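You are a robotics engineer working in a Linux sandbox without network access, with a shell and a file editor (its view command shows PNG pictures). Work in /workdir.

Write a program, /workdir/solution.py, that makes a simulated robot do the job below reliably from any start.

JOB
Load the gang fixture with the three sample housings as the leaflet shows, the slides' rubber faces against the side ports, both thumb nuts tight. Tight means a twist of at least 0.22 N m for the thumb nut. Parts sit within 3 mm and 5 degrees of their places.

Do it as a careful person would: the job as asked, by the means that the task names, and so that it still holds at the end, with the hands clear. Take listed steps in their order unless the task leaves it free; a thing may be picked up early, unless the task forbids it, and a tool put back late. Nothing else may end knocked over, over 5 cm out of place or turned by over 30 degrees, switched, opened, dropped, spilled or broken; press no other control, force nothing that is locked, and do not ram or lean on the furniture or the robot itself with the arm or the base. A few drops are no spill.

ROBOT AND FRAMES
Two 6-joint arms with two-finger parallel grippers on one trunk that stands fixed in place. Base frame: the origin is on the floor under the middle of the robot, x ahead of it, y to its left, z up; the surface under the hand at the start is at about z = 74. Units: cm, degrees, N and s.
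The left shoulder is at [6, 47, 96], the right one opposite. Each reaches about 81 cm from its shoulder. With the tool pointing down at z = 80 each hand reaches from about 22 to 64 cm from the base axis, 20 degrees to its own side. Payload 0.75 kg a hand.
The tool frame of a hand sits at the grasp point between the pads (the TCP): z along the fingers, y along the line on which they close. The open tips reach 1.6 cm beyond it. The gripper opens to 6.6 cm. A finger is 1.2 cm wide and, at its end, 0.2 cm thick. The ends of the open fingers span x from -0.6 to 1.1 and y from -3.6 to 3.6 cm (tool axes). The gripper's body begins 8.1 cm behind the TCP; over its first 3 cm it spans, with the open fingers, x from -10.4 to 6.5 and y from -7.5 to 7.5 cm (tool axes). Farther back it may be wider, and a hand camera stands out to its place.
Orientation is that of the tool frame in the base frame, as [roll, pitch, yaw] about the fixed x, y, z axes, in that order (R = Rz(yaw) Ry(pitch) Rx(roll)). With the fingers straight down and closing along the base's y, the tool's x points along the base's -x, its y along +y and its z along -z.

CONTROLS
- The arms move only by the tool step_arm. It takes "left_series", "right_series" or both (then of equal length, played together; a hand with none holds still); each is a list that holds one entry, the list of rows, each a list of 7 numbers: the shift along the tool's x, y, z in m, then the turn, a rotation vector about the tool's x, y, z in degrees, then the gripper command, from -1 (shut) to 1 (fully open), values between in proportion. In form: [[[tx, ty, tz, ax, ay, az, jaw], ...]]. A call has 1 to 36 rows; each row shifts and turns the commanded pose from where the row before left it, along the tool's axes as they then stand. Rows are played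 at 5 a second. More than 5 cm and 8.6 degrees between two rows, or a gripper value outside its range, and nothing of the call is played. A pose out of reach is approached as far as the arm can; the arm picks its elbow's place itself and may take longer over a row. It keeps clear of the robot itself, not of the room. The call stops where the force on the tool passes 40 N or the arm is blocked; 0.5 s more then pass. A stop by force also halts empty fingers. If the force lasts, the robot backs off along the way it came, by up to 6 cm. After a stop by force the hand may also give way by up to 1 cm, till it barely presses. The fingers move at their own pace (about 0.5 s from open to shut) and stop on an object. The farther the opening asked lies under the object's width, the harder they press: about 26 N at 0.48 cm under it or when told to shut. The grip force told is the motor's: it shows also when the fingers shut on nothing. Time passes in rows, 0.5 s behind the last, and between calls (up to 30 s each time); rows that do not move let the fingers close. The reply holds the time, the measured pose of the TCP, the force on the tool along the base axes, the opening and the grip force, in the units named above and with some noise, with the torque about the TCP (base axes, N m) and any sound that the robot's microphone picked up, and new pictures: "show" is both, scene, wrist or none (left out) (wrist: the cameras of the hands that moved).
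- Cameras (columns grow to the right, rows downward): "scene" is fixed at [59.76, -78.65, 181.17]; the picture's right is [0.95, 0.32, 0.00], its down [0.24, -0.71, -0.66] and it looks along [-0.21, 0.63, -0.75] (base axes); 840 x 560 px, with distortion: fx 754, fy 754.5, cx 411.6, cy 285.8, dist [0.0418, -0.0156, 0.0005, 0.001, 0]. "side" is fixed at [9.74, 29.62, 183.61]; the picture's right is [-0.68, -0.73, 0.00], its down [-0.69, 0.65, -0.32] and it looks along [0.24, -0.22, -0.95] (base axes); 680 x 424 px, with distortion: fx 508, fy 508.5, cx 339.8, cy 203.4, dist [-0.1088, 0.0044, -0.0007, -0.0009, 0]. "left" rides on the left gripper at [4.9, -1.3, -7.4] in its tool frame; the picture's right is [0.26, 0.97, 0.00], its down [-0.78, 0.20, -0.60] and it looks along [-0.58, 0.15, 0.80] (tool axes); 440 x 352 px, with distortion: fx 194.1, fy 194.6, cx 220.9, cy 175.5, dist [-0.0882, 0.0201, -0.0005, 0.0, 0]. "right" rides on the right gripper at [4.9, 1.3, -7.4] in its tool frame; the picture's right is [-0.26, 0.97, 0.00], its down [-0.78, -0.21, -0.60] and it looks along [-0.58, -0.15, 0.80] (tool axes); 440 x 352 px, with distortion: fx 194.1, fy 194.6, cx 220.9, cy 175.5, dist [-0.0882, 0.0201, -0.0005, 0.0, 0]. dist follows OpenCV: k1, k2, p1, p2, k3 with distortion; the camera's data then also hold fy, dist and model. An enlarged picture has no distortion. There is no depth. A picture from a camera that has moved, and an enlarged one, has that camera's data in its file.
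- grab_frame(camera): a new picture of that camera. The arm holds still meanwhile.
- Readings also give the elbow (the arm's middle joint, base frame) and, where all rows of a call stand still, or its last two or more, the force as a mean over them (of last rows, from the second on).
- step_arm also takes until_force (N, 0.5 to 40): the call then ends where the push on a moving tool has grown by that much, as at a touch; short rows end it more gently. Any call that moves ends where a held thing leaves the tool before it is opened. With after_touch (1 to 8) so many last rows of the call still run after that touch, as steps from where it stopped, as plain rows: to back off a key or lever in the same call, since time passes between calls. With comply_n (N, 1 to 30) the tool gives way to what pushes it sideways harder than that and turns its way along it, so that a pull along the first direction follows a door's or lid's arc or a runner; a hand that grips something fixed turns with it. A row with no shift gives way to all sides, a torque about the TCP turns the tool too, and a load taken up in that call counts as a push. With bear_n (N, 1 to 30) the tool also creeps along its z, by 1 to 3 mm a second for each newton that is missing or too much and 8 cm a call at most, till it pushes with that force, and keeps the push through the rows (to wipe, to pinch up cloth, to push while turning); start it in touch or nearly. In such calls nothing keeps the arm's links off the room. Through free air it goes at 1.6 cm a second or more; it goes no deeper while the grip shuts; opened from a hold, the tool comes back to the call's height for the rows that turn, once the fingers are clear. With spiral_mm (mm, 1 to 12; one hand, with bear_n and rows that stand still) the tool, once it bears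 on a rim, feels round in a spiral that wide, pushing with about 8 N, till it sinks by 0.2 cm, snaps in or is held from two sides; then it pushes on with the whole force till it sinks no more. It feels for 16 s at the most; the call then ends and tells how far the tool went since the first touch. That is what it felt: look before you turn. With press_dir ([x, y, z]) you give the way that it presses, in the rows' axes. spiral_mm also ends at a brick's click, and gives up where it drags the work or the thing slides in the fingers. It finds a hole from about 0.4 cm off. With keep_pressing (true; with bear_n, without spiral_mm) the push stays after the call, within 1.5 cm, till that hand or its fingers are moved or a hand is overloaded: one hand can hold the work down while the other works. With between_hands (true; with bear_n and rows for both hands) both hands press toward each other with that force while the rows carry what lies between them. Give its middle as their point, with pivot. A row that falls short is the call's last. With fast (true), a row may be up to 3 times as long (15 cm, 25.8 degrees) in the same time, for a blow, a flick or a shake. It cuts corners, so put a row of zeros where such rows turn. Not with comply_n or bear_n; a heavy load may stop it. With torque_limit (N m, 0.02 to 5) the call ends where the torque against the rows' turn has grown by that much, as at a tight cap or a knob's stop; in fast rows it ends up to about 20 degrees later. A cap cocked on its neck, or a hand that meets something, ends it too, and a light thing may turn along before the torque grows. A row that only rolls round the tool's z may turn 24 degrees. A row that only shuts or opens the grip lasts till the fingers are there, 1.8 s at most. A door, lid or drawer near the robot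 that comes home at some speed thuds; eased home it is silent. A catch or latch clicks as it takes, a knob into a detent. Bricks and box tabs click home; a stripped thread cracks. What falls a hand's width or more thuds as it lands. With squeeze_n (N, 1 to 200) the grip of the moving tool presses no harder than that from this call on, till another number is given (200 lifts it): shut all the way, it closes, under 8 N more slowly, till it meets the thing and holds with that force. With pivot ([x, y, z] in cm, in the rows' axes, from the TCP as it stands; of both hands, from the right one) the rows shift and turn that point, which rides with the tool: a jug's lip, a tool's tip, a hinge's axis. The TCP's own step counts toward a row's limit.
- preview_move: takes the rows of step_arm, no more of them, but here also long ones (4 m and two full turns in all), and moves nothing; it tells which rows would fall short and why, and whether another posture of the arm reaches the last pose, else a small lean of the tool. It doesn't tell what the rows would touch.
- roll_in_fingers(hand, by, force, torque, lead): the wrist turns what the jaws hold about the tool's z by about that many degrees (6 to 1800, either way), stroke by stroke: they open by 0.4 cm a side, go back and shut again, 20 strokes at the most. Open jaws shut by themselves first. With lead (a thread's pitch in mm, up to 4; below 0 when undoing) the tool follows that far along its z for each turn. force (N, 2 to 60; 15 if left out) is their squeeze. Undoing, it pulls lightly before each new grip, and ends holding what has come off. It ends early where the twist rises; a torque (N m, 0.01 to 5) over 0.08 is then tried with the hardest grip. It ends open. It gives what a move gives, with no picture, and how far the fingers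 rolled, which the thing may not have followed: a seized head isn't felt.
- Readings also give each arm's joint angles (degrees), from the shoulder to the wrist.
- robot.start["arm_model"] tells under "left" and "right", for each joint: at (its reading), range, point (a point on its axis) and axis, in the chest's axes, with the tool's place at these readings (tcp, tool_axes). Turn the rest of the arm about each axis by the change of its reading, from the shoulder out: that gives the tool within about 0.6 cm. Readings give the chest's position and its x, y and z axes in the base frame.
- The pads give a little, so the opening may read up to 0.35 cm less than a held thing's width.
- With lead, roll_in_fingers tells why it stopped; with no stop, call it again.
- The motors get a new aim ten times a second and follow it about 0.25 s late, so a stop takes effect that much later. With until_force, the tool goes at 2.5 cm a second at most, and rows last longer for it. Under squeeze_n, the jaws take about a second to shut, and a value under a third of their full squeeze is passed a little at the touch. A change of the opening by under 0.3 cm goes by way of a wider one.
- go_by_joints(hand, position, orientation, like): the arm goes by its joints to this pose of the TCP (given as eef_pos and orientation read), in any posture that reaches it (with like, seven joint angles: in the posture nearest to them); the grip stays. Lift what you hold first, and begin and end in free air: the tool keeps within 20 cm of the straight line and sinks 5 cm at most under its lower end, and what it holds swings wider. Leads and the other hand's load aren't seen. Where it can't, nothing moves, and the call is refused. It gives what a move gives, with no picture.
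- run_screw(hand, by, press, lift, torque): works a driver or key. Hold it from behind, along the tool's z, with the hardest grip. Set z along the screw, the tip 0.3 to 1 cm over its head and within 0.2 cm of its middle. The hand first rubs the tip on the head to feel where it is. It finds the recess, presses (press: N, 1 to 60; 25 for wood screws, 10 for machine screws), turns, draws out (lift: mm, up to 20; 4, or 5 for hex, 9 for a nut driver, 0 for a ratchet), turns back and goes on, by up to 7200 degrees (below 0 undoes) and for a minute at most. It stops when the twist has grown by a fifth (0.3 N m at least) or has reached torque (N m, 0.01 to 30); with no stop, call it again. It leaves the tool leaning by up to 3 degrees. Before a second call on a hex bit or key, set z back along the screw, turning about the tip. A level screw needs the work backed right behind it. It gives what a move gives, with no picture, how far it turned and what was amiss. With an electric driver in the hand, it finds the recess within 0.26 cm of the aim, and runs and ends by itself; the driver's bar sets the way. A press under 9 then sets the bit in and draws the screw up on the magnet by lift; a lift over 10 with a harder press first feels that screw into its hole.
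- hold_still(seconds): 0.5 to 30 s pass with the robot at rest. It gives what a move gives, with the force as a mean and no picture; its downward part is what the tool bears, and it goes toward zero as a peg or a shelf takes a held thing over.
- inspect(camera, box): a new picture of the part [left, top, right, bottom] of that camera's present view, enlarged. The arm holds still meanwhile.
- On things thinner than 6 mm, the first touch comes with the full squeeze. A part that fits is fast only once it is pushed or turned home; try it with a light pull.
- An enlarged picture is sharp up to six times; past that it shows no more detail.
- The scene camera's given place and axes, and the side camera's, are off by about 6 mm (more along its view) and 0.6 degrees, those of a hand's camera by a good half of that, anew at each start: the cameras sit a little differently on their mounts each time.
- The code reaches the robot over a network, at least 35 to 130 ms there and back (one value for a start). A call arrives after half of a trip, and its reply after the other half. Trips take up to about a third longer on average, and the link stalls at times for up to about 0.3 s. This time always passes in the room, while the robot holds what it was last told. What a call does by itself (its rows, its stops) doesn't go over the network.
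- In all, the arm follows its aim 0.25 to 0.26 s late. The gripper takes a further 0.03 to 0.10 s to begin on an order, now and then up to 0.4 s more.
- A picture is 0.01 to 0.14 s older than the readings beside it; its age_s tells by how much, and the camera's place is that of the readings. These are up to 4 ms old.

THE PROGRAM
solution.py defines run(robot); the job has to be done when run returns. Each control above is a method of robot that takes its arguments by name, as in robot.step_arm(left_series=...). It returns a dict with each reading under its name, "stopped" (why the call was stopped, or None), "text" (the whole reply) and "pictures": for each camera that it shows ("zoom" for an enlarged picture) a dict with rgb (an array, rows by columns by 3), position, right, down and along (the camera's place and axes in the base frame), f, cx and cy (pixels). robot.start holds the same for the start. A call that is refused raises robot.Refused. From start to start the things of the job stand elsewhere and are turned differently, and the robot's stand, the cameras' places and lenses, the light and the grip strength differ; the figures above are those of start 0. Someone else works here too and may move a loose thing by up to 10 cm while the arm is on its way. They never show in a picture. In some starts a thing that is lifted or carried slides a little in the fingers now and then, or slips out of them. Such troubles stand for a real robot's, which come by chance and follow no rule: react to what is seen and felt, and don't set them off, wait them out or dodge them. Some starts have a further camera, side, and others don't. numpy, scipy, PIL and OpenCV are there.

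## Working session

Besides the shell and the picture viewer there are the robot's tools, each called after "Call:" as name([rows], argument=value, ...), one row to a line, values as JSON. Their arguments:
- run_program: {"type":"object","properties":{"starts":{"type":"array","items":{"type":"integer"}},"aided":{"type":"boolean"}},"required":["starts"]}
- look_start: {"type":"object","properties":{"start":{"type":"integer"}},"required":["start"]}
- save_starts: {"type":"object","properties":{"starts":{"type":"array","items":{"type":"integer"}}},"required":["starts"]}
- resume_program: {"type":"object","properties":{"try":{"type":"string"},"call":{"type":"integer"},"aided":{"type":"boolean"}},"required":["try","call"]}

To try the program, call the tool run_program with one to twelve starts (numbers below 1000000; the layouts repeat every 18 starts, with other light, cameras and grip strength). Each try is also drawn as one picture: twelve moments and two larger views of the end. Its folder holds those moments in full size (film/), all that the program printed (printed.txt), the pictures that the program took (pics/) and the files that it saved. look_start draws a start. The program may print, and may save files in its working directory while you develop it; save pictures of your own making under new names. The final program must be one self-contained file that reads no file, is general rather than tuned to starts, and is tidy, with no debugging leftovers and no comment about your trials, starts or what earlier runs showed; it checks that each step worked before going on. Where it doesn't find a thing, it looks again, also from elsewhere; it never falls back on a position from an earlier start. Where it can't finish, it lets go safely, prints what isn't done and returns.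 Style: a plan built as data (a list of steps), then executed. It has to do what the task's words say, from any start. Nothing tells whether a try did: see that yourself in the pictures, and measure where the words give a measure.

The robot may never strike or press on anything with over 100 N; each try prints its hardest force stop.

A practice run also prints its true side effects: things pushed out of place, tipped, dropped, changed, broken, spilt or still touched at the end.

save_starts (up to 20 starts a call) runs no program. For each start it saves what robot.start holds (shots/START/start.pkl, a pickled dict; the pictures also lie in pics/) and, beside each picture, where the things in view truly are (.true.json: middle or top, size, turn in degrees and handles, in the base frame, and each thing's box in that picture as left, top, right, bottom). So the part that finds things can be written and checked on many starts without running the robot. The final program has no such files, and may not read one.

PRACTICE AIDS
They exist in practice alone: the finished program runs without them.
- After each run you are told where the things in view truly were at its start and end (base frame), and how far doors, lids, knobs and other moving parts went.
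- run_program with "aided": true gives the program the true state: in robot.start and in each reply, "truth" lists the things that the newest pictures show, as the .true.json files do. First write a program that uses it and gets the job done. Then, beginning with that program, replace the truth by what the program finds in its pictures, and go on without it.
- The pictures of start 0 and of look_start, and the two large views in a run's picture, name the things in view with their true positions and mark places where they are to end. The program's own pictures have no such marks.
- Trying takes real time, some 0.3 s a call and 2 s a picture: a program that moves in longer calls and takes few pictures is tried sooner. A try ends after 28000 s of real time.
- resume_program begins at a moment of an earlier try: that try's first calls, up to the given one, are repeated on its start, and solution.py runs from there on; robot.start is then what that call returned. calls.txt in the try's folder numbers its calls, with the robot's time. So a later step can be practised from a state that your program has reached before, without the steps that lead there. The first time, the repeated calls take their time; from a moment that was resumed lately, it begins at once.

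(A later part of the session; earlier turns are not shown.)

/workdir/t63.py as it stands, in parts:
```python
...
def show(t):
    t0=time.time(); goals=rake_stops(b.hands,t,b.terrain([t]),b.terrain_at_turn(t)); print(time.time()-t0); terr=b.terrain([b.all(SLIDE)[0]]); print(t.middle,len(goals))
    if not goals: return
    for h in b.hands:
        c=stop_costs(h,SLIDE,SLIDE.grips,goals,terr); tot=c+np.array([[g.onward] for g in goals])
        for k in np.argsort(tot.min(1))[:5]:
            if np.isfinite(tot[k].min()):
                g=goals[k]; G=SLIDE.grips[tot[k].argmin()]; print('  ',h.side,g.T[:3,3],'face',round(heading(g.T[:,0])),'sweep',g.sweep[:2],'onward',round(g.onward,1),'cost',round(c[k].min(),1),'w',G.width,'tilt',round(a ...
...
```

Call:
run_program(starts=[72,73,74,75,76,77,78,79,80,81,82,83], aided=false)

```text
start 72: the program ran to its end; ended at 1047 s after 617 calls; force stops 0; side effects: none; picture: runs/043_start72/film.png
truly, at the start (base frame, cm): sample housing middle [49.6, 31.9, 79.2], turned 170.0 degrees; blanking slide middle [35.0, -14.3, 79.9], turned -89.0 degrees; sealing sleeve middle [27.8, -2.7, 74.9], turned -15.0 degrees; test nipple middle [34.6, -29.0, 75.8], turned -110.0 degrees; sample housing middle [48.3, 44.1, 79.2], turned -173.0 degrees; blanking slide middle [39.8, -14.2, 79.9], turned -89.0 degrees; sealing sleeve middle [28.8, -10.3, 74.9], turned -6.0 degrees; test nipple middle [64.6, -12.3, 75.8], turned 161.0 degrees; sample housing middle [45.9, 54.2, 79.2], turned 1.0 degrees; blanking slide middle [44.6, -14.2, 79.9], turned -89.0 degrees; sealing sleeve middle [52.1, -15.1, 74.9], turned 171.0 degrees; test nipple middle [35.5, -21.6, 75.8], turned 15.0 degrees; clamp bar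 middle [33.5, 10.1, 74.6], turned -92.0 degrees; thumb nut middle [33.9, 34.8, 74.9], turned -1.0 degrees; thumb nut middle [33.9, 45.8, 74.9], turned 168.0 degrees; slide holder middle [39.9, -14.2, 75.5], turned -89.0 degrees
truly, at the end (base frame, cm): sample housing middle [45.5, 20.0, 81.4], turned -180.0 degrees; blanking slide middle [53.6, 11.0, 81.5], turned -90.0 degrees; sealing sleeve middle [46.0, 20.0, 84.3], turned 45.0 degrees; test nipple middle [46.2, 2.1, 85.8], turned -169.0 degrees; sample housing middle [45.6, 2.0, 81.4], turned 180.0 degrees; blanking slide middle [53.6, 20.0, 81.5], turned -90.0 degrees; sealing sleeve middle [46.1, 11.0, 84.3], turned 39.0 degrees; test nipple middle [46.1, 11.0, 85.8], turned -168.0 degrees; sample housing middle [45.5, 11.0, 81.4], turned -179.0 degrees; blanking slide middle [53.6, 2.0, 81.5], turned -90.0 degrees; sealing sleeve middle [46.1, 2.0, 84.3], turned 169.0 degrees; test nipple middle [45.9, 20.0, 85.8], turned 74.0 degrees; clamp bar middle [46.1, 11.0, 87.2], turned -90.0 degrees; thumb nut middle [33.3, 5.8, 74.9], turned -107.0 degrees; thumb nut middle [33.9, 45.8, 74.9], turned 168.0 degrees; brown mailer left wall top middle [37.8, -57.3, 74.1], turned to 0.0 degrees (shut 90.0, open 0.0)
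truly, parts that move: brown mailer left wall top turns from 90 (shut) to 0 (open) degrees: 0 at the start, 0 to 0 on the way, 0 at the end
load: a nut is not where it was
load: a nut is not to be found
load: a nut is not to be found
Not done: load right nut; load left nut; tighten left nut; tighten right nut; tighten left nut; tighten right nut; park

start 73: the program ran to its end; ended at 1471 s after 866 calls; force stops 0; side effects: none; picture: runs/043_start73/film.png
truly, at the start (base frame, cm): sample housing middle [67.3, 25.6, 79.2], turned -16.0 degrees; blanking slide middle [50.9, -24.2, 79.9], turned -95.0 degrees; sealing sleeve middle [52.3, -43.2, 74.9], turned 135.0 degrees; test nipple middle [36.7, -5.9, 75.8], turned -167.0 degrees; sample housing middle [60.9, 36.8, 79.2], turned -13.0 degrees; blanking slide middle [55.7, -24.6, 79.9], turned -95.0 degrees; sealing sleeve middle [68.7, -41.8, 74.9], turned 145.0 degrees; test nipple middle [44.9, -36.7, 75.8], turned 54.0 degrees; sample housing middle [57.0, 46.8, 79.2], turned 174.0 degrees; blanking slide middle [60.5, -25.0, 79.9], turned -95.0 degrees; sealing sleeve middle [37.2, -20.3, 74.9], turned -130.0 degrees; test nipple middle [60.8, -19.0, 75.1], turned 9.0 degrees; clamp bar middle [42.0, 0.4, 74.6], turned -88.0 degrees; thumb nut middle [41.3, 28.0, 74.9], turned -116.0 degrees; thumb nut middle [46.1, 35.9, 74.9], turned -27.0 degrees; slide holder middle [55.7, -24.6, 75.5], turned -95.0 degrees
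truly, at the end (base frame, cm): sample housing middle [55.5, 9.9, 81.4], turned -180.0 degrees; blanking slide middle [63.6, 1.0, 81.5], turned -90.0 degrees; sealing sleeve middle [55.9, 9.9, 84.2], turned -166.0 degrees; test nipple middle [55.9, 9.9, 85.8], turned -122.0 degrees; sample housing middle [55.5, -8.0, 81.4], turned -179.0 degrees; blanking slide middle [63.6, 10.0, 81.5], turned -90.0 degrees; sealing sleeve middle [56.1, 1.1, 84.3], turned 144.0 degrees; test nipple middle [56.1, 1.1, 85.8], turned -22.0 degrees; sample housing middle [55.6, 1.0, 81.4], turned 180.0 degrees; blanking slide middle [63.6, -8.0, 81.5], turned -89.0 degrees; sealing sleeve middle [56.0, -8.0, 84.3], turned 126.0 degrees; test nipple middle [55.9, -8.0, 85.8], turned -170.0 degrees; clamp bar middle [55.9, 1.0, 87.1], turned -90.0 degrees; thumb nut middle [56.0, 16.5, 88.6], turned 82.0 degrees; thumb nut middle [56.0, -14.5, 88.7], turned -73.0 degrees; brown mailer left inner wall middle [47.8, -63.8, 74.1], turned to 0.0 degrees (shut 90.0, open 0.0)
truly, parts that move: brown mailer left inner wall turns from 90 (shut) to 0 (open) degrees: 0 at the start, 0 to 0 on the way, 0 at the end
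The fixture is loaded and both nuts are tight.

start 74: the program ran to its end; ended at 1322 s after 713 calls; force stops 0; side effects: none; picture: runs/043_start74/film.png
truly, at the start (base frame, cm): sample housing middle [56.6, 33.8, 79.2], turned 176.0 degrees; blanking slide middle [39.1, -15.2, 79.9], turned -89.0 degrees; sealing sleeve middle [63.8, -14.6, 74.9], turned 129.0 degrees; test nipple middle [67.4, -25.4, 75.8], turned -117.0 degrees; sample housing middle [55.8, 41.4, 79.2], turned 177.0 degrees; blanking slide middle [43.9, -15.2, 79.9], turned -89.0 degrees; sealing sleeve middle [27.1, -14.6, 74.9], turned 22.0 degrees; test nipple middle [64.6, -3.2, 75.8], turned 43.0 degrees; sample housing middle [42.3, 54.7, 79.2], turned 174.0 degrees; blanking slide middle [48.7, -15.1, 79.9], turned -89.0 degrees; sealing sleeve middle [32.6, -22.6, 74.9], turned 138.0 degrees; test nipple middle [38.2, -30.8, 75.8], turned -173.0 degrees; clamp bar middle [33.0, 0.9, 74.6], turned -91.0 degrees; thumb nut middle [34.3, 31.1, 74.9], turned -37.0 degrees; thumb nut middle [33.6, 39.3, 74.9], turned 30.0 degrees; slide holder middle [44.0, -15.2, 75.5], turned -89.0 degrees
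truly, at the end (base frame, cm): sample housing middle [45.4, 2.1, 81.4], turned -180.0 degrees; blanking slide middle [53.6, 11.1, 81.5], turned -90.0 degrees; sealing sleeve middle [46.0, 11.1, 84.3], turned 146.0 degrees; test nipple middle [46.0, 11.1, 85.8], turned -58.0 degrees; sample housing middle [45.5, 11.1, 81.4], turned -180.0 degrees; blanking slide middle [53.6, 2.0, 81.5], turned -90.0 degrees; sealing sleeve middle [45.9, 20.0, 84.2], turned 110.0 degrees; test nipple middle [45.9, 20.0, 85.8], turned -180.0 degrees; sample housing middle [45.4, 20.0, 81.4], turned -180.0 degrees; blanking slide middle [53.6, 20.1, 81.5], turned -90.0 degrees; sealing sleeve middle [45.9, 2.1, 84.3], turned -71.0 degrees; test nipple middle [45.9, 2.1, 85.8], turned -53.0 degrees; clamp bar middle [45.9, 11.0, 87.1], turned -90.0 degrees; thumb nut middle [46.0, -4.5, 88.7], turned 5.0 degrees; thumb nut middle [46.0, 26.5, 88.6], turned 127.0 degrees; brown mailer left wall top middle [37.8, -57.3, 74.1], turned to 0.0 degrees (shut 90.0, open 0.0)
truly, parts that move: brown mailer left wall top turns from 90 (shut) to 0 (open) degrees: 0 at the start, 0 to 0 on the way, 0 at the end
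load: the slide has slid in the fingers
The fixture is loaded and both nuts are tight.

start 75: the program ran to its end; ended at 1717 s after 946 calls; force stops 3, the hardest at 40 N; side effects: none; picture: runs/043_start75/film.png
truly, at the start (base frame, cm): sample housing middle [61.3, 22.7, 79.2], turned 154.0 degrees; blanking slide middle [43.0, -24.3, 79.9], turned -81.0 degrees; sealing sleeve middle [36.0, -8.1, 74.9], turned 8.0 degrees; test nipple middle [65.1, -22.9, 75.8], turned -76.0 degrees; sample housing middle [55.5, 35.1, 79.2], turned 180.0 degrees; blanking slide middle [47.7, -23.6, 79.9], turned -81.0 degrees; sealing sleeve middle [37.2, 6.1, 74.9], turned 137.0 degrees; test nipple middle [52.0, -42.9, 75.8], turned 164.0 degrees; sample housing middle [63.5, 44.2, 79.2], turned -175.0 degrees; blanking slide middle [52.5, -22.9, 79.9], turned -81.0 degrees; sealing sleeve middle [36.3, -29.2, 74.9], turned 163.0 degrees; test nipple middle [67.4, -38.0, 75.8], turned 66.0 degrees; clamp bar middle [43.0, 1.0, 74.6], turned -90.0 degrees; thumb nut middle [37.9, 23.2, 74.9], turned 5.0 degrees; thumb nut middle [42.6, 41.1, 74.9], turned -105.0 degrees; slide holder middle [47.8, -23.6, 75.5], turned -81.0 degrees
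truly, at the end (base frame, cm): sample housing middle [55.6, -8.0, 81.4], turned 180.0 degrees; blanking slide middle [63.6, -8.0, 81.5], turned -90.0 degrees; sealing sleeve middle [56.1, 1.0, 84.3], turned 65.0 degrees; test nipple middle [56.1, 0.9, 85.8], turned -76.0 degrees; sample housing middle [55.5, 10.0, 81.4], turned 180.0 degrees; blanking slide middle [63.6, 10.0, 81.5], turned -90.0 degrees; sealing sleeve middle [56.1, 10.0, 84.2], turned 165.0 degrees; test nipple middle [56.0, 9.9, 85.8], turned -120.0 degrees; sample housing middle [55.5, 1.0, 81.4], turned 179.0 degrees; blanking slide middle [63.6, 1.0, 81.5], turned -90.0 degrees; sealing sleeve middle [56.1, -8.0, 84.3], turned -47.0 degrees; test nipple middle [56.1, -7.9, 85.8], turned 80.0 degrees; clamp bar middle [55.9, 1.1, 87.1], turned -90.0 degrees; thumb nut middle [56.0, -14.5, 88.7], turned -98.0 degrees; thumb nut middle [56.0, 16.5, 88.6], turned -101.0 degrees; brown mailer left inner wall middle [47.8, -63.8, 74.1], turned to 0.0 degrees (shut 90.0, open 0.0)
truly, parts that move: brown mailer left inner wall turns from 90 (shut) to 0 (open) degrees: 0 at the start, 0 to 0 on the way, 0 at the end
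load: a nut is not where it was
load: row 1 steps farther than a row can; nothing moved
tighten: the left arm was stopped: stopped in row 1 (left hand): the force on the tool passed its limit at 40 N (the readings are from after the stop); the commanded pose is now the measured one
tighten: the left arm was stopped: stopped in row 2 (left hand): the force on the tool passed its limit at 40 N (the readings are from after the stop); the commanded pose is now the measured one
tighten: the left arm was stopped: stopped in row 2 (left hand): the held thing left the tool; the commanded pose is now the measured one
tighten: row 1 steps farther than a row can; nothing moved
tighten: the left arm was stopped: stopped in row 2 (left hand): the force on the tool passed its limit at 40 N (the readings are from after the stop); the commanded pose is now the measured one
The fixture is loaded and both nuts are tight.

start 76: the program ran to its end; ended at 1289 s after 704 calls; force stops 0; side effects: none; picture: runs/043_start76/film.png
truly, at the start (base frame, cm): sample housing middle [50.0, 30.3, 79.2], turned 172.0 degrees; blanking slide middle [38.9, -18.4, 79.9], turned -83.0 degrees; sealing sleeve middle [60.7, -30.3, 74.9], turned 43.0 degrees; test nipple middle [50.5, -25.8, 76.6], turned 45.0 degrees; sample housing middle [49.4, 38.8, 79.2], turned 177.0 degrees; blanking slide middle [43.6, -17.8, 79.9], turned -83.0 degrees; sealing sleeve middle [59.1, -14.6, 74.9], turned -105.0 degrees; test nipple middle [35.8, -24.7, 75.8], turned -82.0 degrees; sample housing middle [40.7, 49.2, 79.2], turned -163.0 degrees; blanking slide middle [48.4, -17.2, 79.9], turned -83.0 degrees; sealing sleeve middle [27.7, 2.6, 74.9], turned 7.0 degrees; test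 nipple middle [34.4, -29.2, 75.8], turned 1.0 degrees; clamp bar middle [32.6, 9.3, 74.6], turned 90.0 degrees; thumb nut middle [29.3, 31.6, 74.9], turned -124.0 degrees; thumb nut middle [28.1, 42.1, 74.9], turned -7.0 degrees; slide holder middle [43.7, -17.8, 75.5], turned -83.0 degrees
truly, at the end (base frame, cm): sample housing middle [45.5, -3.0, 81.4], turned -180.0 degrees; blanking slide middle [53.6, 6.1, 81.5], turned -90.0 degrees; sealing sleeve middle [46.0, -3.0, 84.3], turned 29.0 degrees; test nipple middle [46.0, 6.1, 85.8], turned 15.0 degrees; sample housing middle [45.6, 6.1, 81.4], turned -180.0 degrees; blanking slide middle [53.6, 15.1, 81.5], turned -90.0 degrees; sealing sleeve middle [46.1, 6.1, 84.3], turned -105.0 degrees; test nipple middle [46.1, -3.0, 85.8], turned -126.0 degrees; sample housing middle [45.4, 15.0, 81.4], turned -180.0 degrees; blanking slide middle [53.6, -3.0, 81.5], turned -90.0 degrees; sealing sleeve middle [45.9, 15.1, 84.2], turned 67.0 degrees; test nipple middle [45.9, 15.1, 85.8], turned -103.0 degrees; clamp bar middle [45.9, 6.0, 87.1], turned 90.0 degrees; thumb nut middle [46.0, -9.5, 88.7], turned 175.0 degrees; thumb nut middle [46.0, 21.5, 88.6], turned 76.0 degrees; brown mailer left inner wall middle [37.8, -58.8, 74.1], turned to 0.0 degrees (shut 90.0, open 0.0)
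truly, parts that move: brown mailer left inner wall turns from 90 (shut) to 0 (open) degrees: 0 at the start, 0 to 0 on the way, 0 at the end
The fixture is loaded and both nuts are tight.

start 77: the program ran to its end; ended at 1901 s after 1056 calls; force stops 0; side effects: none; picture: runs/043_start77/film.png
truly, at the start (base frame, cm): sample housing middle [54.5, 30.7, 79.2], turned 174.0 degrees; blanking slide middle [51.1, -18.6, 79.9], turned -85.0 degrees; sealing sleeve middle [54.0, -38.7, 74.9], turned 85.0 degrees; test nipple middle [43.6, -29.1, 75.8], turned 99.0 degrees; sample housing middle [58.2, 39.6, 79.2], turned 173.0 degrees; blanking slide middle [55.9, -18.2, 79.9], turned -85.0 degrees; sealing sleeve middle [40.2, -20.5, 74.9], turned -146.0 degrees; test nipple middle [34.8, -16.6, 75.8], turned -20.0 degrees; sample housing middle [47.8, 50.1, 79.2], turned -162.0 degrees; blanking slide middle [60.7, -17.9, 79.9], turned -85.0 degrees; sealing sleeve middle [34.1, -34.9, 74.9], turned -90.0 degrees; test nipple middle [63.9, -1.9, 75.8], turned -106.0 degrees; clamp bar middle [33.3, 7.3, 74.6], turned -82.0 degrees; thumb nut middle [37.5, 28.2, 74.9], turned -5.0 degrees; thumb nut middle [36.0, 38.2, 74.9], turned 147.0 degrees; slide holder middle [56.0, -18.2, 75.5], turned -85.0 degrees
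truly, at the end (base frame, cm): sample housing middle [50.4, -3.0, 81.4], turned 180.0 degrees; blanking slide middle [58.6, -3.0, 81.5], turned -90.0 degrees; sealing sleeve middle [54.0, -38.7, 74.9], turned 85.0 degrees; test nipple middle [43.6, -29.1, 75.8], turned 99.0 degrees; sample housing middle [50.5, 6.0, 81.4], turned 180.0 degrees; blanking slide middle [58.6, 15.0, 81.5], turned -90.0 degrees; sealing sleeve middle [51.0, 15.0, 84.3], turned -75.0 degrees; test nipple middle [34.8, -16.6, 75.8], turned -20.0 degrees; sample housing middle [50.5, 15.0, 81.4], turned 180.0 degrees; blanking slide middle [58.6, 6.0, 81.5], turned -90.0 degrees; sealing sleeve middle [51.1, 6.0, 84.8], turned 91.0 degrees; test nipple middle [64.0, -39.4, 75.1], turned 19.0 degrees; clamp bar middle [33.3, 7.3, 74.6], turned -82.0 degrees; thumb nut middle [37.5, 28.2, 74.9], turned -5.0 degrees; thumb nut middle [36.0, 38.2, 74.9], turned 147.0 degrees; brown mailer left inner wall middle [42.8, -58.8, 74.1], turned to 0.0 degrees (shut 90.0, open 0.0)
truly, parts that move: brown mailer left inner wall turns from 90 (shut) to 0 (open) degrees: 0 at the start, 0 to 0 on the way, 0 at the end
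fetch: the right hand has met something
fetch: the slide has slid in the fingers
fetch: the slide has slid in the fingers
fetch: the slide has slid in the fingers
fetch: the left arm was stopped: stopped in row 14 (left hand): the arm was blocked (upper arm on something outside); the commanded pose is now the measured one
load: the housing has slid in the fingers
load: the slide has slid in the fingers
load: the right slide does not go in
load: the right arm was stopped: stopped in row 3 (right hand): the held thing left the tool; the commanded pose is now the measured one
a slide has left the fingers
load: a sleeve is not where it was
load: a sleeve is not where it was
load: a sleeve is not to be found
load: a sleeve is not where it was
load: a sleeve is not where it was
load: a sleeve is not where it was
load: a sleeve is not where it was
Not done: load middle sleeve; load right sleeve; load left nipple; load middle nipple; load right nipple; load bar; load right nut; load left nut; tighten left nut; tighten right nut; tighten left nut; tighten right nut; park

start 78: the program ran to its end; ended at 1257 s after 722 calls; force stops 0; side effects: none; picture: runs/043_start78/film.png
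truly, at the start (base frame, cm): sample housing middle [52.9, 45.2, 79.2], turned 170.0 degrees; blanking slide middle [37.2, -4.6, 79.9], turned -81.0 degrees; sealing sleeve middle [41.1, -17.3, 74.9], turned -74.0 degrees; test nipple middle [30.7, 0.3, 75.8], turned 149.0 degrees; sample housing middle [50.3, 55.4, 79.2], turned 174.0 degrees; blanking slide middle [41.9, -3.9, 79.9], turned -81.0 degrees; sealing sleeve middle [61.2, -18.3, 74.9], turned 91.0 degrees; test nipple middle [61.2, -8.6, 75.8], turned -55.0 degrees; sample housing middle [38.7, 65.3, 79.2], turned -18.0 degrees; blanking slide middle [46.7, -3.1, 79.9], turned -81.0 degrees; sealing sleeve middle [37.0, -22.6, 74.9], turned -33.0 degrees; test nipple middle [62.5, 5.5, 75.8], turned 88.0 degrees; clamp bar middle [24.6, 2.3, 74.6], turned -85.0 degrees; thumb nut middle [27.0, 29.5, 74.9], turned -127.0 degrees; thumb nut middle [36.1, 47.1, 74.9], turned 180.0 degrees; brown mailer middle [37.8, -63.0, 74.1], turned -90.0 degrees
truly, at the end (base frame, cm): sample housing middle [45.5, 12.1, 81.4], turned 180.0 degrees; blanking slide middle [53.6, 21.0, 81.5], turned -90.0 degrees; sealing sleeve middle [45.9, 29.9, 84.2], turned 79.0 degrees; test nipple middle [45.9, 29.9, 85.8], turned -178.0 degrees; sample housing middle [45.4, 21.0, 81.4], turned 180.0 degrees; blanking slide middle [53.6, 30.0, 81.5], turned -90.0 degrees; sealing sleeve middle [46.1, 12.1, 84.3], turned 135.0 degrees; test nipple middle [46.1, 12.1, 85.8], turned -20.0 degrees; sample housing middle [45.5, 29.9, 81.4], turned 180.0 degrees; blanking slide middle [53.6, 12.0, 81.5], turned -90.0 degrees; sealing sleeve middle [45.9, 21.0, 84.3], turned 104.0 degrees; test nipple middle [45.9, 21.0,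 85.8], turned 162.0 degrees; clamp bar middle [45.9, 21.1, 87.1], turned -90.0 degrees; thumb nut middle [46.0, 36.5, 88.6], turned 118.0 degrees; thumb nut middle [46.0, 5.5, 88.7], turned 134.0 degrees; brown mailer left outer wall middle [37.8, -50.9, 74.1], turned to -0.0 degrees (shut 90.0, open 0.0)
truly, parts that move: brown mailer left back ear turns from 90 (shut) to 0 (open) degrees: 0 at the start, 0 to 0 on the way, 0 at the end; brown mailer left outer wall turns from 90 (shut) to 0 (open) degrees: -0 at the start, -0 to -0 on the way, -0 at the end
load: the left arm was stopped: stopped in row 3 (left hand): the held thing left the tool; the commanded pose is now the measured one
a slide has left the fingers
The fixture is loaded and both nuts are tight.

start 79: the program ran to its end; ended at 2020 s after 1177 calls; force stops 0; side effects: none; picture: runs/043_start79/film.png
truly, at the start (base frame, cm): sample housing middle [71.2, 22.2, 79.2], turned 169.0 degrees; blanking slide middle [51.9, -22.0, 79.9], turned -92.0 degrees; sealing sleeve middle [38.9, -41.0, 74.9], turned -138.0 degrees; test nipple middle [45.6, -22.4, 75.8], turned -75.0 degrees; sample housing middle [62.5, 31.0, 79.2], turned 175.0 degrees; blanking slide middle [56.7, -22.1, 79.9], turned -92.0 degrees; sealing sleeve middle [46.1, -17.8, 74.9], turned -7.0 degrees; test nipple middle [37.3, -30.4, 75.8], turned -106.0 degrees; sample housing middle [60.7, 41.8, 79.2], turned 160.0 degrees; blanking slide middle [61.5, -22.2, 79.9], turned -92.0 degrees; sealing sleeve middle [45.5, -35.3, 74.9], turned 156.0 degrees; test nipple middle [37.8, -16.8, 75.8], turned -74.0 degrees; clamp bar middle [41.3, 4.8, 74.6], turned 97.0 degrees; thumb nut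 middle [40.8, 26.8, 74.9], turned -54.0 degrees; thumb nut middle [40.5, 41.9, 74.9], turned 175.0 degrees; slide holder middle [56.7, -22.1, 75.5], turned -92.0 degrees
truly, at the end (base frame, cm): sample housing middle [55.6, 1.0, 81.4], turned -180.0 degrees; blanking slide middle [63.6, 1.0, 81.5], turned -90.0 degrees; sealing sleeve middle [56.1, 1.1, 84.3], turned 45.0 degrees; test nipple middle [55.9, 9.9, 85.8], turned -3.0 degrees; sample housing middle [55.5, -8.1, 81.4], turned -180.0 degrees; blanking slide middle [63.6, 10.0, 81.5], turned -90.0 degrees; sealing sleeve middle [55.9, 9.9, 84.2], turned 23.0 degrees; test nipple middle [56.1, 1.1, 85.8], turned 24.0 degrees; sample housing middle [55.4, 9.9, 81.4], turned 180.0 degrees; blanking slide middle [63.6, -8.0, 81.5], turned -89.0 degrees; sealing sleeve middle [56.1, -8.1, 84.3], turned -130.0 degrees; test nipple middle [56.1, -8.1, 85.8], turned 104.0 degrees; clamp bar middle [55.9, 0.9, 87.1], turned 90.0 degrees; thumb nut middle [56.0, -14.5, 88.7], turned -41.0 degrees; thumb nut middle [56.0, 16.5, 88.6], turned -17.0 degrees; brown mailer left inner wall middle [47.8, -63.8, 74.1], turned to 0.0 degrees (shut 90.0, open 0.0)
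truly, parts that move: brown mailer left inner wall turns from 90 (shut) to 0 (open) degrees: 0 at the start, 0 to 0 on the way, 0 at the end
load: the slide has slid in the fingers
load: the slide has slid in the fingers
load: the fingers have shut on the nipple
a nipple has left the fingers
load: a nipple is not where it was
load: the nipple has slid in the fingers
The fixture is loaded and both nuts are tight.

start 80: the program ran to its end; ended at 1408 s after 801 calls; force stops 0; side effects: none; picture: runs/043_start80/film.png
truly, at the start (base frame, cm): sample housing middle [45.1, 34.9, 79.2], turned -174.0 degrees; blanking slide middle [46.1, -12.4, 79.9], turned -99.0 degrees; sealing sleeve middle [36.2, -26.0, 74.9], turned 167.0 degrees; test nipple middle [48.9, -28.6, 75.8], turned -24.0 degrees; sample housing middle [46.3, 45.9, 79.2], turned 180.0 degrees; blanking slide middle [50.8, -13.2, 79.9], turned -99.0 degrees; sealing sleeve middle [54.0, -33.3, 74.9], turned 82.0 degrees; test nipple middle [39.9, -11.7, 75.8], turned 101.0 degrees; sample housing middle [46.4, 55.6, 79.2], turned -173.0 degrees; blanking slide middle [55.6, -13.9, 79.9], turned -99.0 degrees; sealing sleeve middle [63.2, 5.6, 74.9], turned -109.0 degrees; test nipple middle [37.7, -21.1, 75.8], turned -77.0 degrees; clamp bar middle [29.9, -4.9, 74.6], turned 79.0 degrees; thumb nut middle [30.8, 27.5, 74.9], turned -43.0 degrees; thumb nut middle [32.4, 50.4, 74.9], turned 16.0 degrees; nipple holder middle [49.0, -22.0, 75.0], turned -90.0 degrees
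truly, at the end (base frame, cm): sample housing middle [45.5, 2.1, 81.4], turned 180.0 degrees; blanking slide middle [53.6, 11.0, 81.5], turned -90.0 degrees; sealing sleeve middle [46.0, 11.1, 84.3], turned 59.0 degrees; test nipple middle [46.0, 2.2, 85.8], turned -23.0 degrees; sample housing middle [45.5, 11.1, 81.4], turned -180.0 degrees; blanking slide middle [53.6, 20.0, 81.5], turned -90.0 degrees; sealing sleeve middle [46.0, 2.1, 84.3], turned 54.0 degrees; test nipple middle [45.8, 20.1, 85.8], turned 162.0 degrees; sample housing middle [45.4, 20.0, 81.4], turned -180.0 degrees; blanking slide middle [53.6, 2.0, 81.5], turned -91.0 degrees; sealing sleeve middle [45.9, 20.0, 84.2], turned 52.0 degrees; test nipple middle [45.9, 11.1, 85.8], turned 165.0 degrees; clamp bar middle [45.9, 11.0, 87.1], turned 90.0 degrees; thumb nut middle [46.0, -4.5, 88.7], turned 96.0 degrees; thumb nut middle [46.0, 26.5, 88.6], turned 81.0 degrees; brown mailer left wall top middle [37.8, -57.3, 74.1], turned to 0.0 degrees (shut 90.0, open 0.0)
truly, parts that move: brown mailer left wall top turns from 90 (shut) to 0 (open) degrees: 0 at the start, 0 to 0 on the way, 0 at the end
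The fixture is loaded and both nuts are tight.

start 81: the program ran to its end; ended at 1755 s after 952 calls; force stops 0; side effects: none; picture: runs/043_start81/film.png
truly, at the start (base frame, cm): sample housing middle [55.2, 33.8, 79.2], turned -177.0 degrees; blanking slide middle [40.6, -13.4, 79.9], turned -90.0 degrees; sealing sleeve middle [60.0, 3.0, 74.9], turned 29.0 degrees; test nipple middle [39.4, -32.2, 75.8], turned 167.0 degrees; sample housing middle [47.7, 47.9, 79.2], turned 171.0 degrees; blanking slide middle [45.4, -13.4, 79.9], turned -90.0 degrees; sealing sleeve middle [33.0, -19.2, 74.9], turned -169.0 degrees; test nipple middle [62.1, -26.2, 75.8], turned 58.0 degrees; sample housing middle [43.5, 57.3, 79.2], turned -6.0 degrees; blanking slide middle [50.2, -13.4, 79.9], turned -90.0 degrees; sealing sleeve middle [57.0, -11.8, 74.9], turned 171.0 degrees; test nipple middle [60.1, 7.9, 75.1], turned 113.0 degrees; clamp bar middle [30.5, 6.2, 74.6], turned -82.0 degrees; thumb nut middle [33.7, 32.1, 74.9], turned -80.0 degrees; thumb nut middle [33.1, 38.5, 74.9], turned -178.0 degrees; slide holder middle [45.5, -13.4, 75.5], turned -90.0 degrees
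truly, at the end (base frame, cm): sample housing middle [45.4, 11.1, 81.4], turned -180.0 degrees; blanking slide middle [53.6, 11.0, 81.5], turned -90.0 degrees; sealing sleeve middle [46.0, 11.1, 84.3], turned 44.0 degrees; test nipple middle [46.0, 11.1, 85.8], turned -118.0 degrees; sample housing middle [45.5, 2.1, 81.4], turned -180.0 degrees; blanking slide middle [53.6, 20.0, 81.5], turned -90.0 degrees; sealing sleeve middle [45.9, 20.0, 84.2], turned 84.0 degrees; test nipple middle [45.9, 20.0, 85.8], turned -174.0 degrees; sample housing middle [45.4, 20.0, 81.4], turned -180.0 degrees; blanking slide middle [53.6, 2.0, 81.5], turned -90.0 degrees; sealing sleeve middle [46.0, 2.1, 84.3], turned 170.0 degrees; test nipple middle [46.0, 2.1, 85.8], turned -156.0 degrees; clamp bar middle [45.9, 11.0, 87.1], turned -90.0 degrees; thumb nut middle [46.0, -4.5, 88.7], turned -15.0 degrees; thumb nut middle [46.0, 26.5, 88.6], turned -102.0 degrees; brown mailer left wall top middle [37.8, -57.3, 74.1], turned to 0.0 degrees (shut 90.0, open 0.0)
truly, parts that move: brown mailer left wall top turns from 90 (shut) to 0 (open) degrees: 0 at the start, 0 to 0 on the way, 0 at the end
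fetch: the right arm was stopped: stopped in row 5 (right hand): the held thing left the tool; the commanded pose is now the measured one
a slide has left the fingers
load: the right arm was stopped: stopped in row 9 (right hand): the held thing left the tool; the commanded pose is now the measured one
a nipple has left the fingers
The fixture is loaded and both nuts are tight.

start 82: the program ran to its end; ended at 1422 s after 779 calls; force stops 0; side effects: none; picture: runs/043_start82/film.png
truly, at the start (base frame, cm): sample housing middle [49.6, 29.8, 79.2], turned -169.0 degrees; blanking slide middle [37.1, -17.6, 79.9], turned -100.0 degrees; sealing sleeve middle [40.3, -29.1, 74.9], turned 8.0 degrees; test nipple middle [30.8, -20.2, 75.8], turned 77.0 degrees; sample housing middle [56.6, 39.2, 79.2], turned 176.0 degrees; blanking slide middle [41.9, -18.4, 79.9], turned -100.0 degrees; sealing sleeve middle [30.2, 8.7, 74.9], turned -161.0 degrees; test nipple middle [58.4, -37.9, 75.8], turned 26.0 degrees; sample housing middle [55.4, 50.5, 79.2], turned -178.0 degrees; blanking slide middle [46.6, -19.2, 79.9], turned -100.0 degrees; sealing sleeve middle [31.0, -13.5, 74.9], turned -3.0 degrees; test nipple middle [66.4, -5.8, 75.8], turned -77.0 degrees; clamp bar middle [36.4, 7.6, 74.6], turned -93.0 degrees; thumb nut middle [34.0, 30.3, 74.9], turned 18.0 degrees; thumb nut middle [35.9, 41.1, 74.9], turned -8.0 degrees; slide holder middle [41.9, -18.4, 75.5], turned -100.0 degrees
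truly, at the end (base frame, cm): sample housing middle [50.5, -2.9, 81.4], turned 180.0 degrees; blanking slide middle [58.6, 15.0, 81.5], turned -90.0 degrees; sealing sleeve middle [51.0, -3.0, 84.3], turned -80.0 degrees; test nipple middle [51.1, 14.9, 85.8], turned 166.0 degrees; sample housing middle [50.6, 6.0, 81.4], turned 180.0 degrees; blanking slide middle [58.6, -3.0, 81.5], turned -90.0 degrees; sealing sleeve middle [51.1, 14.9, 84.2], turned -102.0 degrees; test nipple middle [51.1, 6.1, 85.8], turned 11.0 degrees; sample housing middle [50.6, 14.9, 81.4], turned 180.0 degrees; blanking slide middle [58.6, 6.0, 81.5], turned -90.0 degrees; sealing sleeve middle [51.1, 6.0, 84.3], turned -4.0 degrees; test nipple middle [51.0, -3.0, 85.8], turned -14.0 degrees; clamp bar middle [50.9, 6.1, 87.2], turned -90.0 degrees; thumb nut middle [51.0, -9.5, 88.8], turned -145.0 degrees; thumb nut middle [51.0, 21.5, 88.6], turned -30.0 degrees; brown mailer left inner wall middle [42.8, -58.8, 74.1], turned to 0.0 degrees (shut 90.0, open 0.0)
truly, parts that move: brown mailer left inner wall turns from 90 (shut) to 0 (open) degrees: 0 at the start, 0 to 0 on the way, 0 at the end
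load: a sleeve was missed
load: the right nut binds
The fixture is loaded and both nuts are tight.

start 83: the program ran to its end; ended at 1388 s after 795 calls; force stops 0; side effects: none; picture: runs/043_start83/film.png
truly, at the start (base frame, cm): sample housing middle [56.1, 24.1, 79.2], turned -157.0 degrees; blanking slide middle [54.3, -23.9, 79.9], turned -97.0 degrees; sealing sleeve middle [47.6, -42.1, 74.9], turned -86.0 degrees; test nipple middle [57.8, -43.1, 75.8], turned 166.0 degrees; sample housing middle [59.0, 34.3, 79.2], turned 177.0 degrees; blanking slide middle [59.0, -24.5, 79.9], turned -97.0 degrees; sealing sleeve middle [43.8, -27.3, 74.9], turned -106.0 degrees; test nipple middle [36.8, -22.4, 75.8], turned -64.0 degrees; sample housing middle [61.4, 46.4, 79.2], turned 180.0 degrees; blanking slide middle [63.8, -25.0, 79.9], turned -97.0 degrees; sealing sleeve middle [71.5, -18.1, 74.9], turned 127.0 degrees; test nipple middle [72.3, -23.0, 75.8], turned 105.0 degrees; clamp bar middle [39.1, 6.3, 74.6], turned -94.0 degrees; thumb nut middle [47.9, 36.4, 74.9], turned 175.0 degrees; thumb nut middle [39.7, 33.7, 74.9], turned -128.0 degrees
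truly, at the end (base frame, cm): sample housing middle [55.5, 0.9, 81.4], turned 180.0 degrees; blanking slide middle [63.6, 1.0, 81.5], turned -90.0 degrees; sealing sleeve middle [56.0, 1.0, 84.3], turned -163.0 degrees; test nipple middle [56.1, 9.9, 85.8], turned 137.0 degrees; sample housing middle [55.6, -8.0, 81.4], turned 180.0 degrees; blanking slide middle [63.6, 10.0, 81.5], turned -90.0 degrees; sealing sleeve middle [56.0, 9.9, 84.2], turned 165.0 degrees; test nipple middle [56.0, 1.0, 85.8], turned -154.0 degrees; sample housing middle [55.5, 10.0, 81.4], turned -180.0 degrees; blanking slide middle [63.6, -8.0, 81.5], turned -90.0 degrees; sealing sleeve middle [56.1, -8.0, 84.3], turned 109.0 degrees; test nipple middle [56.1, -7.9, 85.8], turned 105.0 degrees; clamp bar middle [55.9, 1.0, 87.1], turned -90.0 degrees; thumb nut middle [56.0, -14.5, 88.7], turned 76.0 degrees; thumb nut middle [56.0, 16.5, 88.6], turned -17.0 degrees; brown mailer left inner wall middle [47.8, -63.8, 74.1], turned to 0.0 degrees (shut 90.0, open 0.0)
truly, parts that move: brown mailer left inner wall turns from 90 (shut) to 0 (open) degrees: 0 at the start, 0 to 0 on the way, 0 at the end
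The fixture is loaded and both nuts are tight.
```

```bash
cd /workdir
ls runs/043_start72 runs/043_start72/pics | head -30; ls runs/043_start72/pics | wc -l; ls runs/043_start72/pics | tail -75 | tr '\n' ' '; tail -5 runs/043_start72/calls.txt | cut -c1-200
```

```text
runs/043_start72:
calls.txt
film
film.png
pics
printed.txt
solution.py

runs/043_start72/pics:
000_left.json
000_left.png
000_right.json
000_right.png
000_scene.json
000_scene.png
000_side.json
000_side.png
001_left.json
001_left.png
002_right.json
002_right.png
008_left.json
008_left.png
011_left.json
011_left.png
013_left.json
013_left.png
016_left.json
016_left.png
019_left.json
308
578_right.png 580_right.json 580_right.png 582_right.json 582_right.png 584_right.json 584_right.png 586_right.json 586_right.png 589_left.json 589_left.png 591_left.json 591_left.png 593_left.json 593_left.png 595_left.json 595_left.png 597_left.json 597_left.png 600_zoom.json 600_zoom.png 605_right.json 605_right.png 607_right.json 607_right.png 609_zoom.json 609_zoom.png 611_right.json 611_right.png 613_right.json 613_right.png 616_left.json 616_left.png 618_left.json 618_left.png 620_zoom.json 620_zoom.png 624_right.json 624_right.png 626_right.json 626_right.png 628_right.json 628_right.png 630_right.json 630_right.png 633_left.json 633_left.png 635_left.json 635_left.png 637_left.json 637_left.png 640_zoom.json 640_zoom.png 642_right.json 642_right.png 644_right.json 644_right.png 647_right.json 647_right.png 649_right.json 649_right.png 651_right.json 651_right.png 654_left.json 654_left.png 656_left.json 656_left.png 658_left.json 658_left.png 660_left.json 660_left.png 662_left.json 662_left.png 664_zoom.json 664_zoom.png 613 1029.3 s grab_frame
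614 1039.0 s step_arm
615 1039.1 s inspect
616 1045.6 s step_arm
617 1046.9 s step_arm
```

View /workdir/runs/043_start72/film.png

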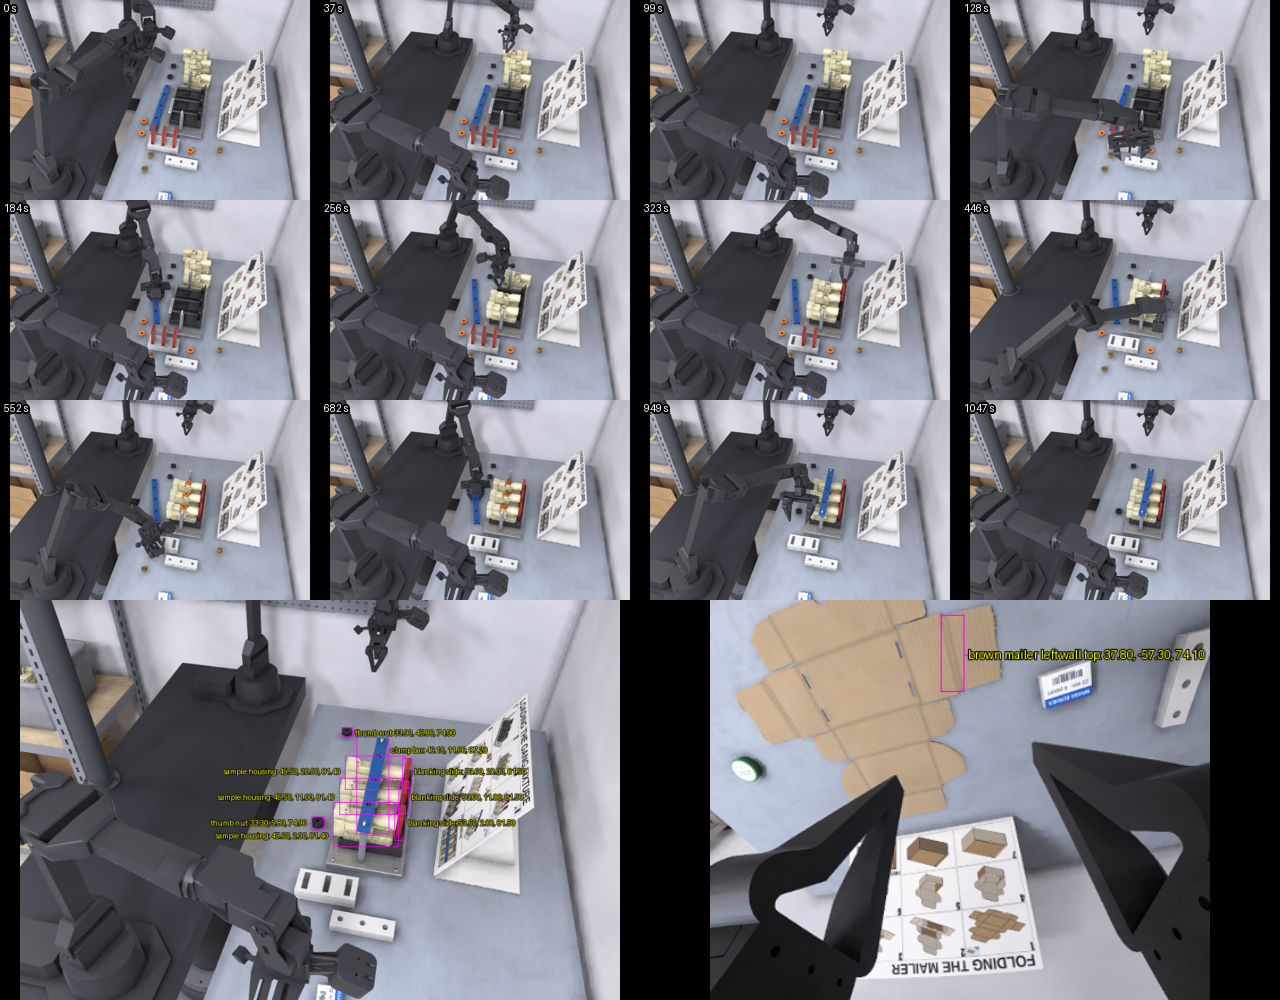

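```bash
cd /workdir && cat > pv.py <<'EOF'
import sys,glob,cv2,numpy as np
run=sys.argv[1]; a=int(sys.argv[2]); n=int(sys.argv[3]); only=sys.argv[4] if len(sys.argv)>4 else ''
fs=sorted(glob.glob(f'/workdir/runs/{run}/pics/*{only}.png'),key=lambda f:int(f.split('/')[-1].split('_')[0]))
fs=[f for f in fs if int(f.split('/')[-1].split('_')[0])>=a][:n]
ims=[]
for f in fs:
    im=cv2.resize(cv2.imread(f),(330,264)); cv2.putText(im,f.split('/')[-1][:-4],(5,20),0,.6,(0,255,255),2); ims.append(im)
while len(ims)%4: ims.append(0*ims[0])
cv2.imwrite('/workdir/tmp/show.png',np.vstack([np.hstack(ims[i:i+4]) for i in range(0,len(ims),4)]))
EOF
ls runs/043_start72/pics | grep png | tr '\n' ' ' | tail -c 1100; python3 pv.py 043_start72 505 16
```

```text
oom.png 356_zoom.png 366_zoom.png 367_zoom.png 383_zoom.png 385_zoom.png 395_zoom.png 403_zoom.png 406_zoom.png 414_zoom.png 415_zoom.png 434_zoom.png 438_zoom.png 446_zoom.png 447_zoom.png 458_zoom.png 460_zoom.png 469_zoom.png 470_zoom.png 486_zoom.png 489_zoom.png 497_zoom.png 498_zoom.png 509_zoom.png 511_zoom.png 518_zoom.png 528_zoom.png 531_zoom.png 535_right.png 537_right.png 541_zoom.png 544_right.png 546_right.png 549_left.png 551_left.png 553_zoom.png 555_zoom.png 559_right.png 561_right.png 563_right.png 565_right.png 568_left.png 570_left.png 572_left.png 574_zoom.png 578_right.png 580_right.png 582_right.png 584_right.png 586_right.png 589_left.png 591_left.png 593_left.png 595_left.png 597_left.png 600_zoom.png 605_right.png 607_right.png 609_zoom.png 611_right.png 613_right.png 616_left.png 618_left.png 620_zoom.png 624_right.png 626_right.png 628_right.png 630_right.png 633_left.png 635_left.png 637_left.png 640_zoom.png 642_right.png 644_right.png 647_right.png 649_right.png 651_right.png 654_left.png 656_left.png 658_left.png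 660_left.png 662_left.png 664_zoom.png 
```

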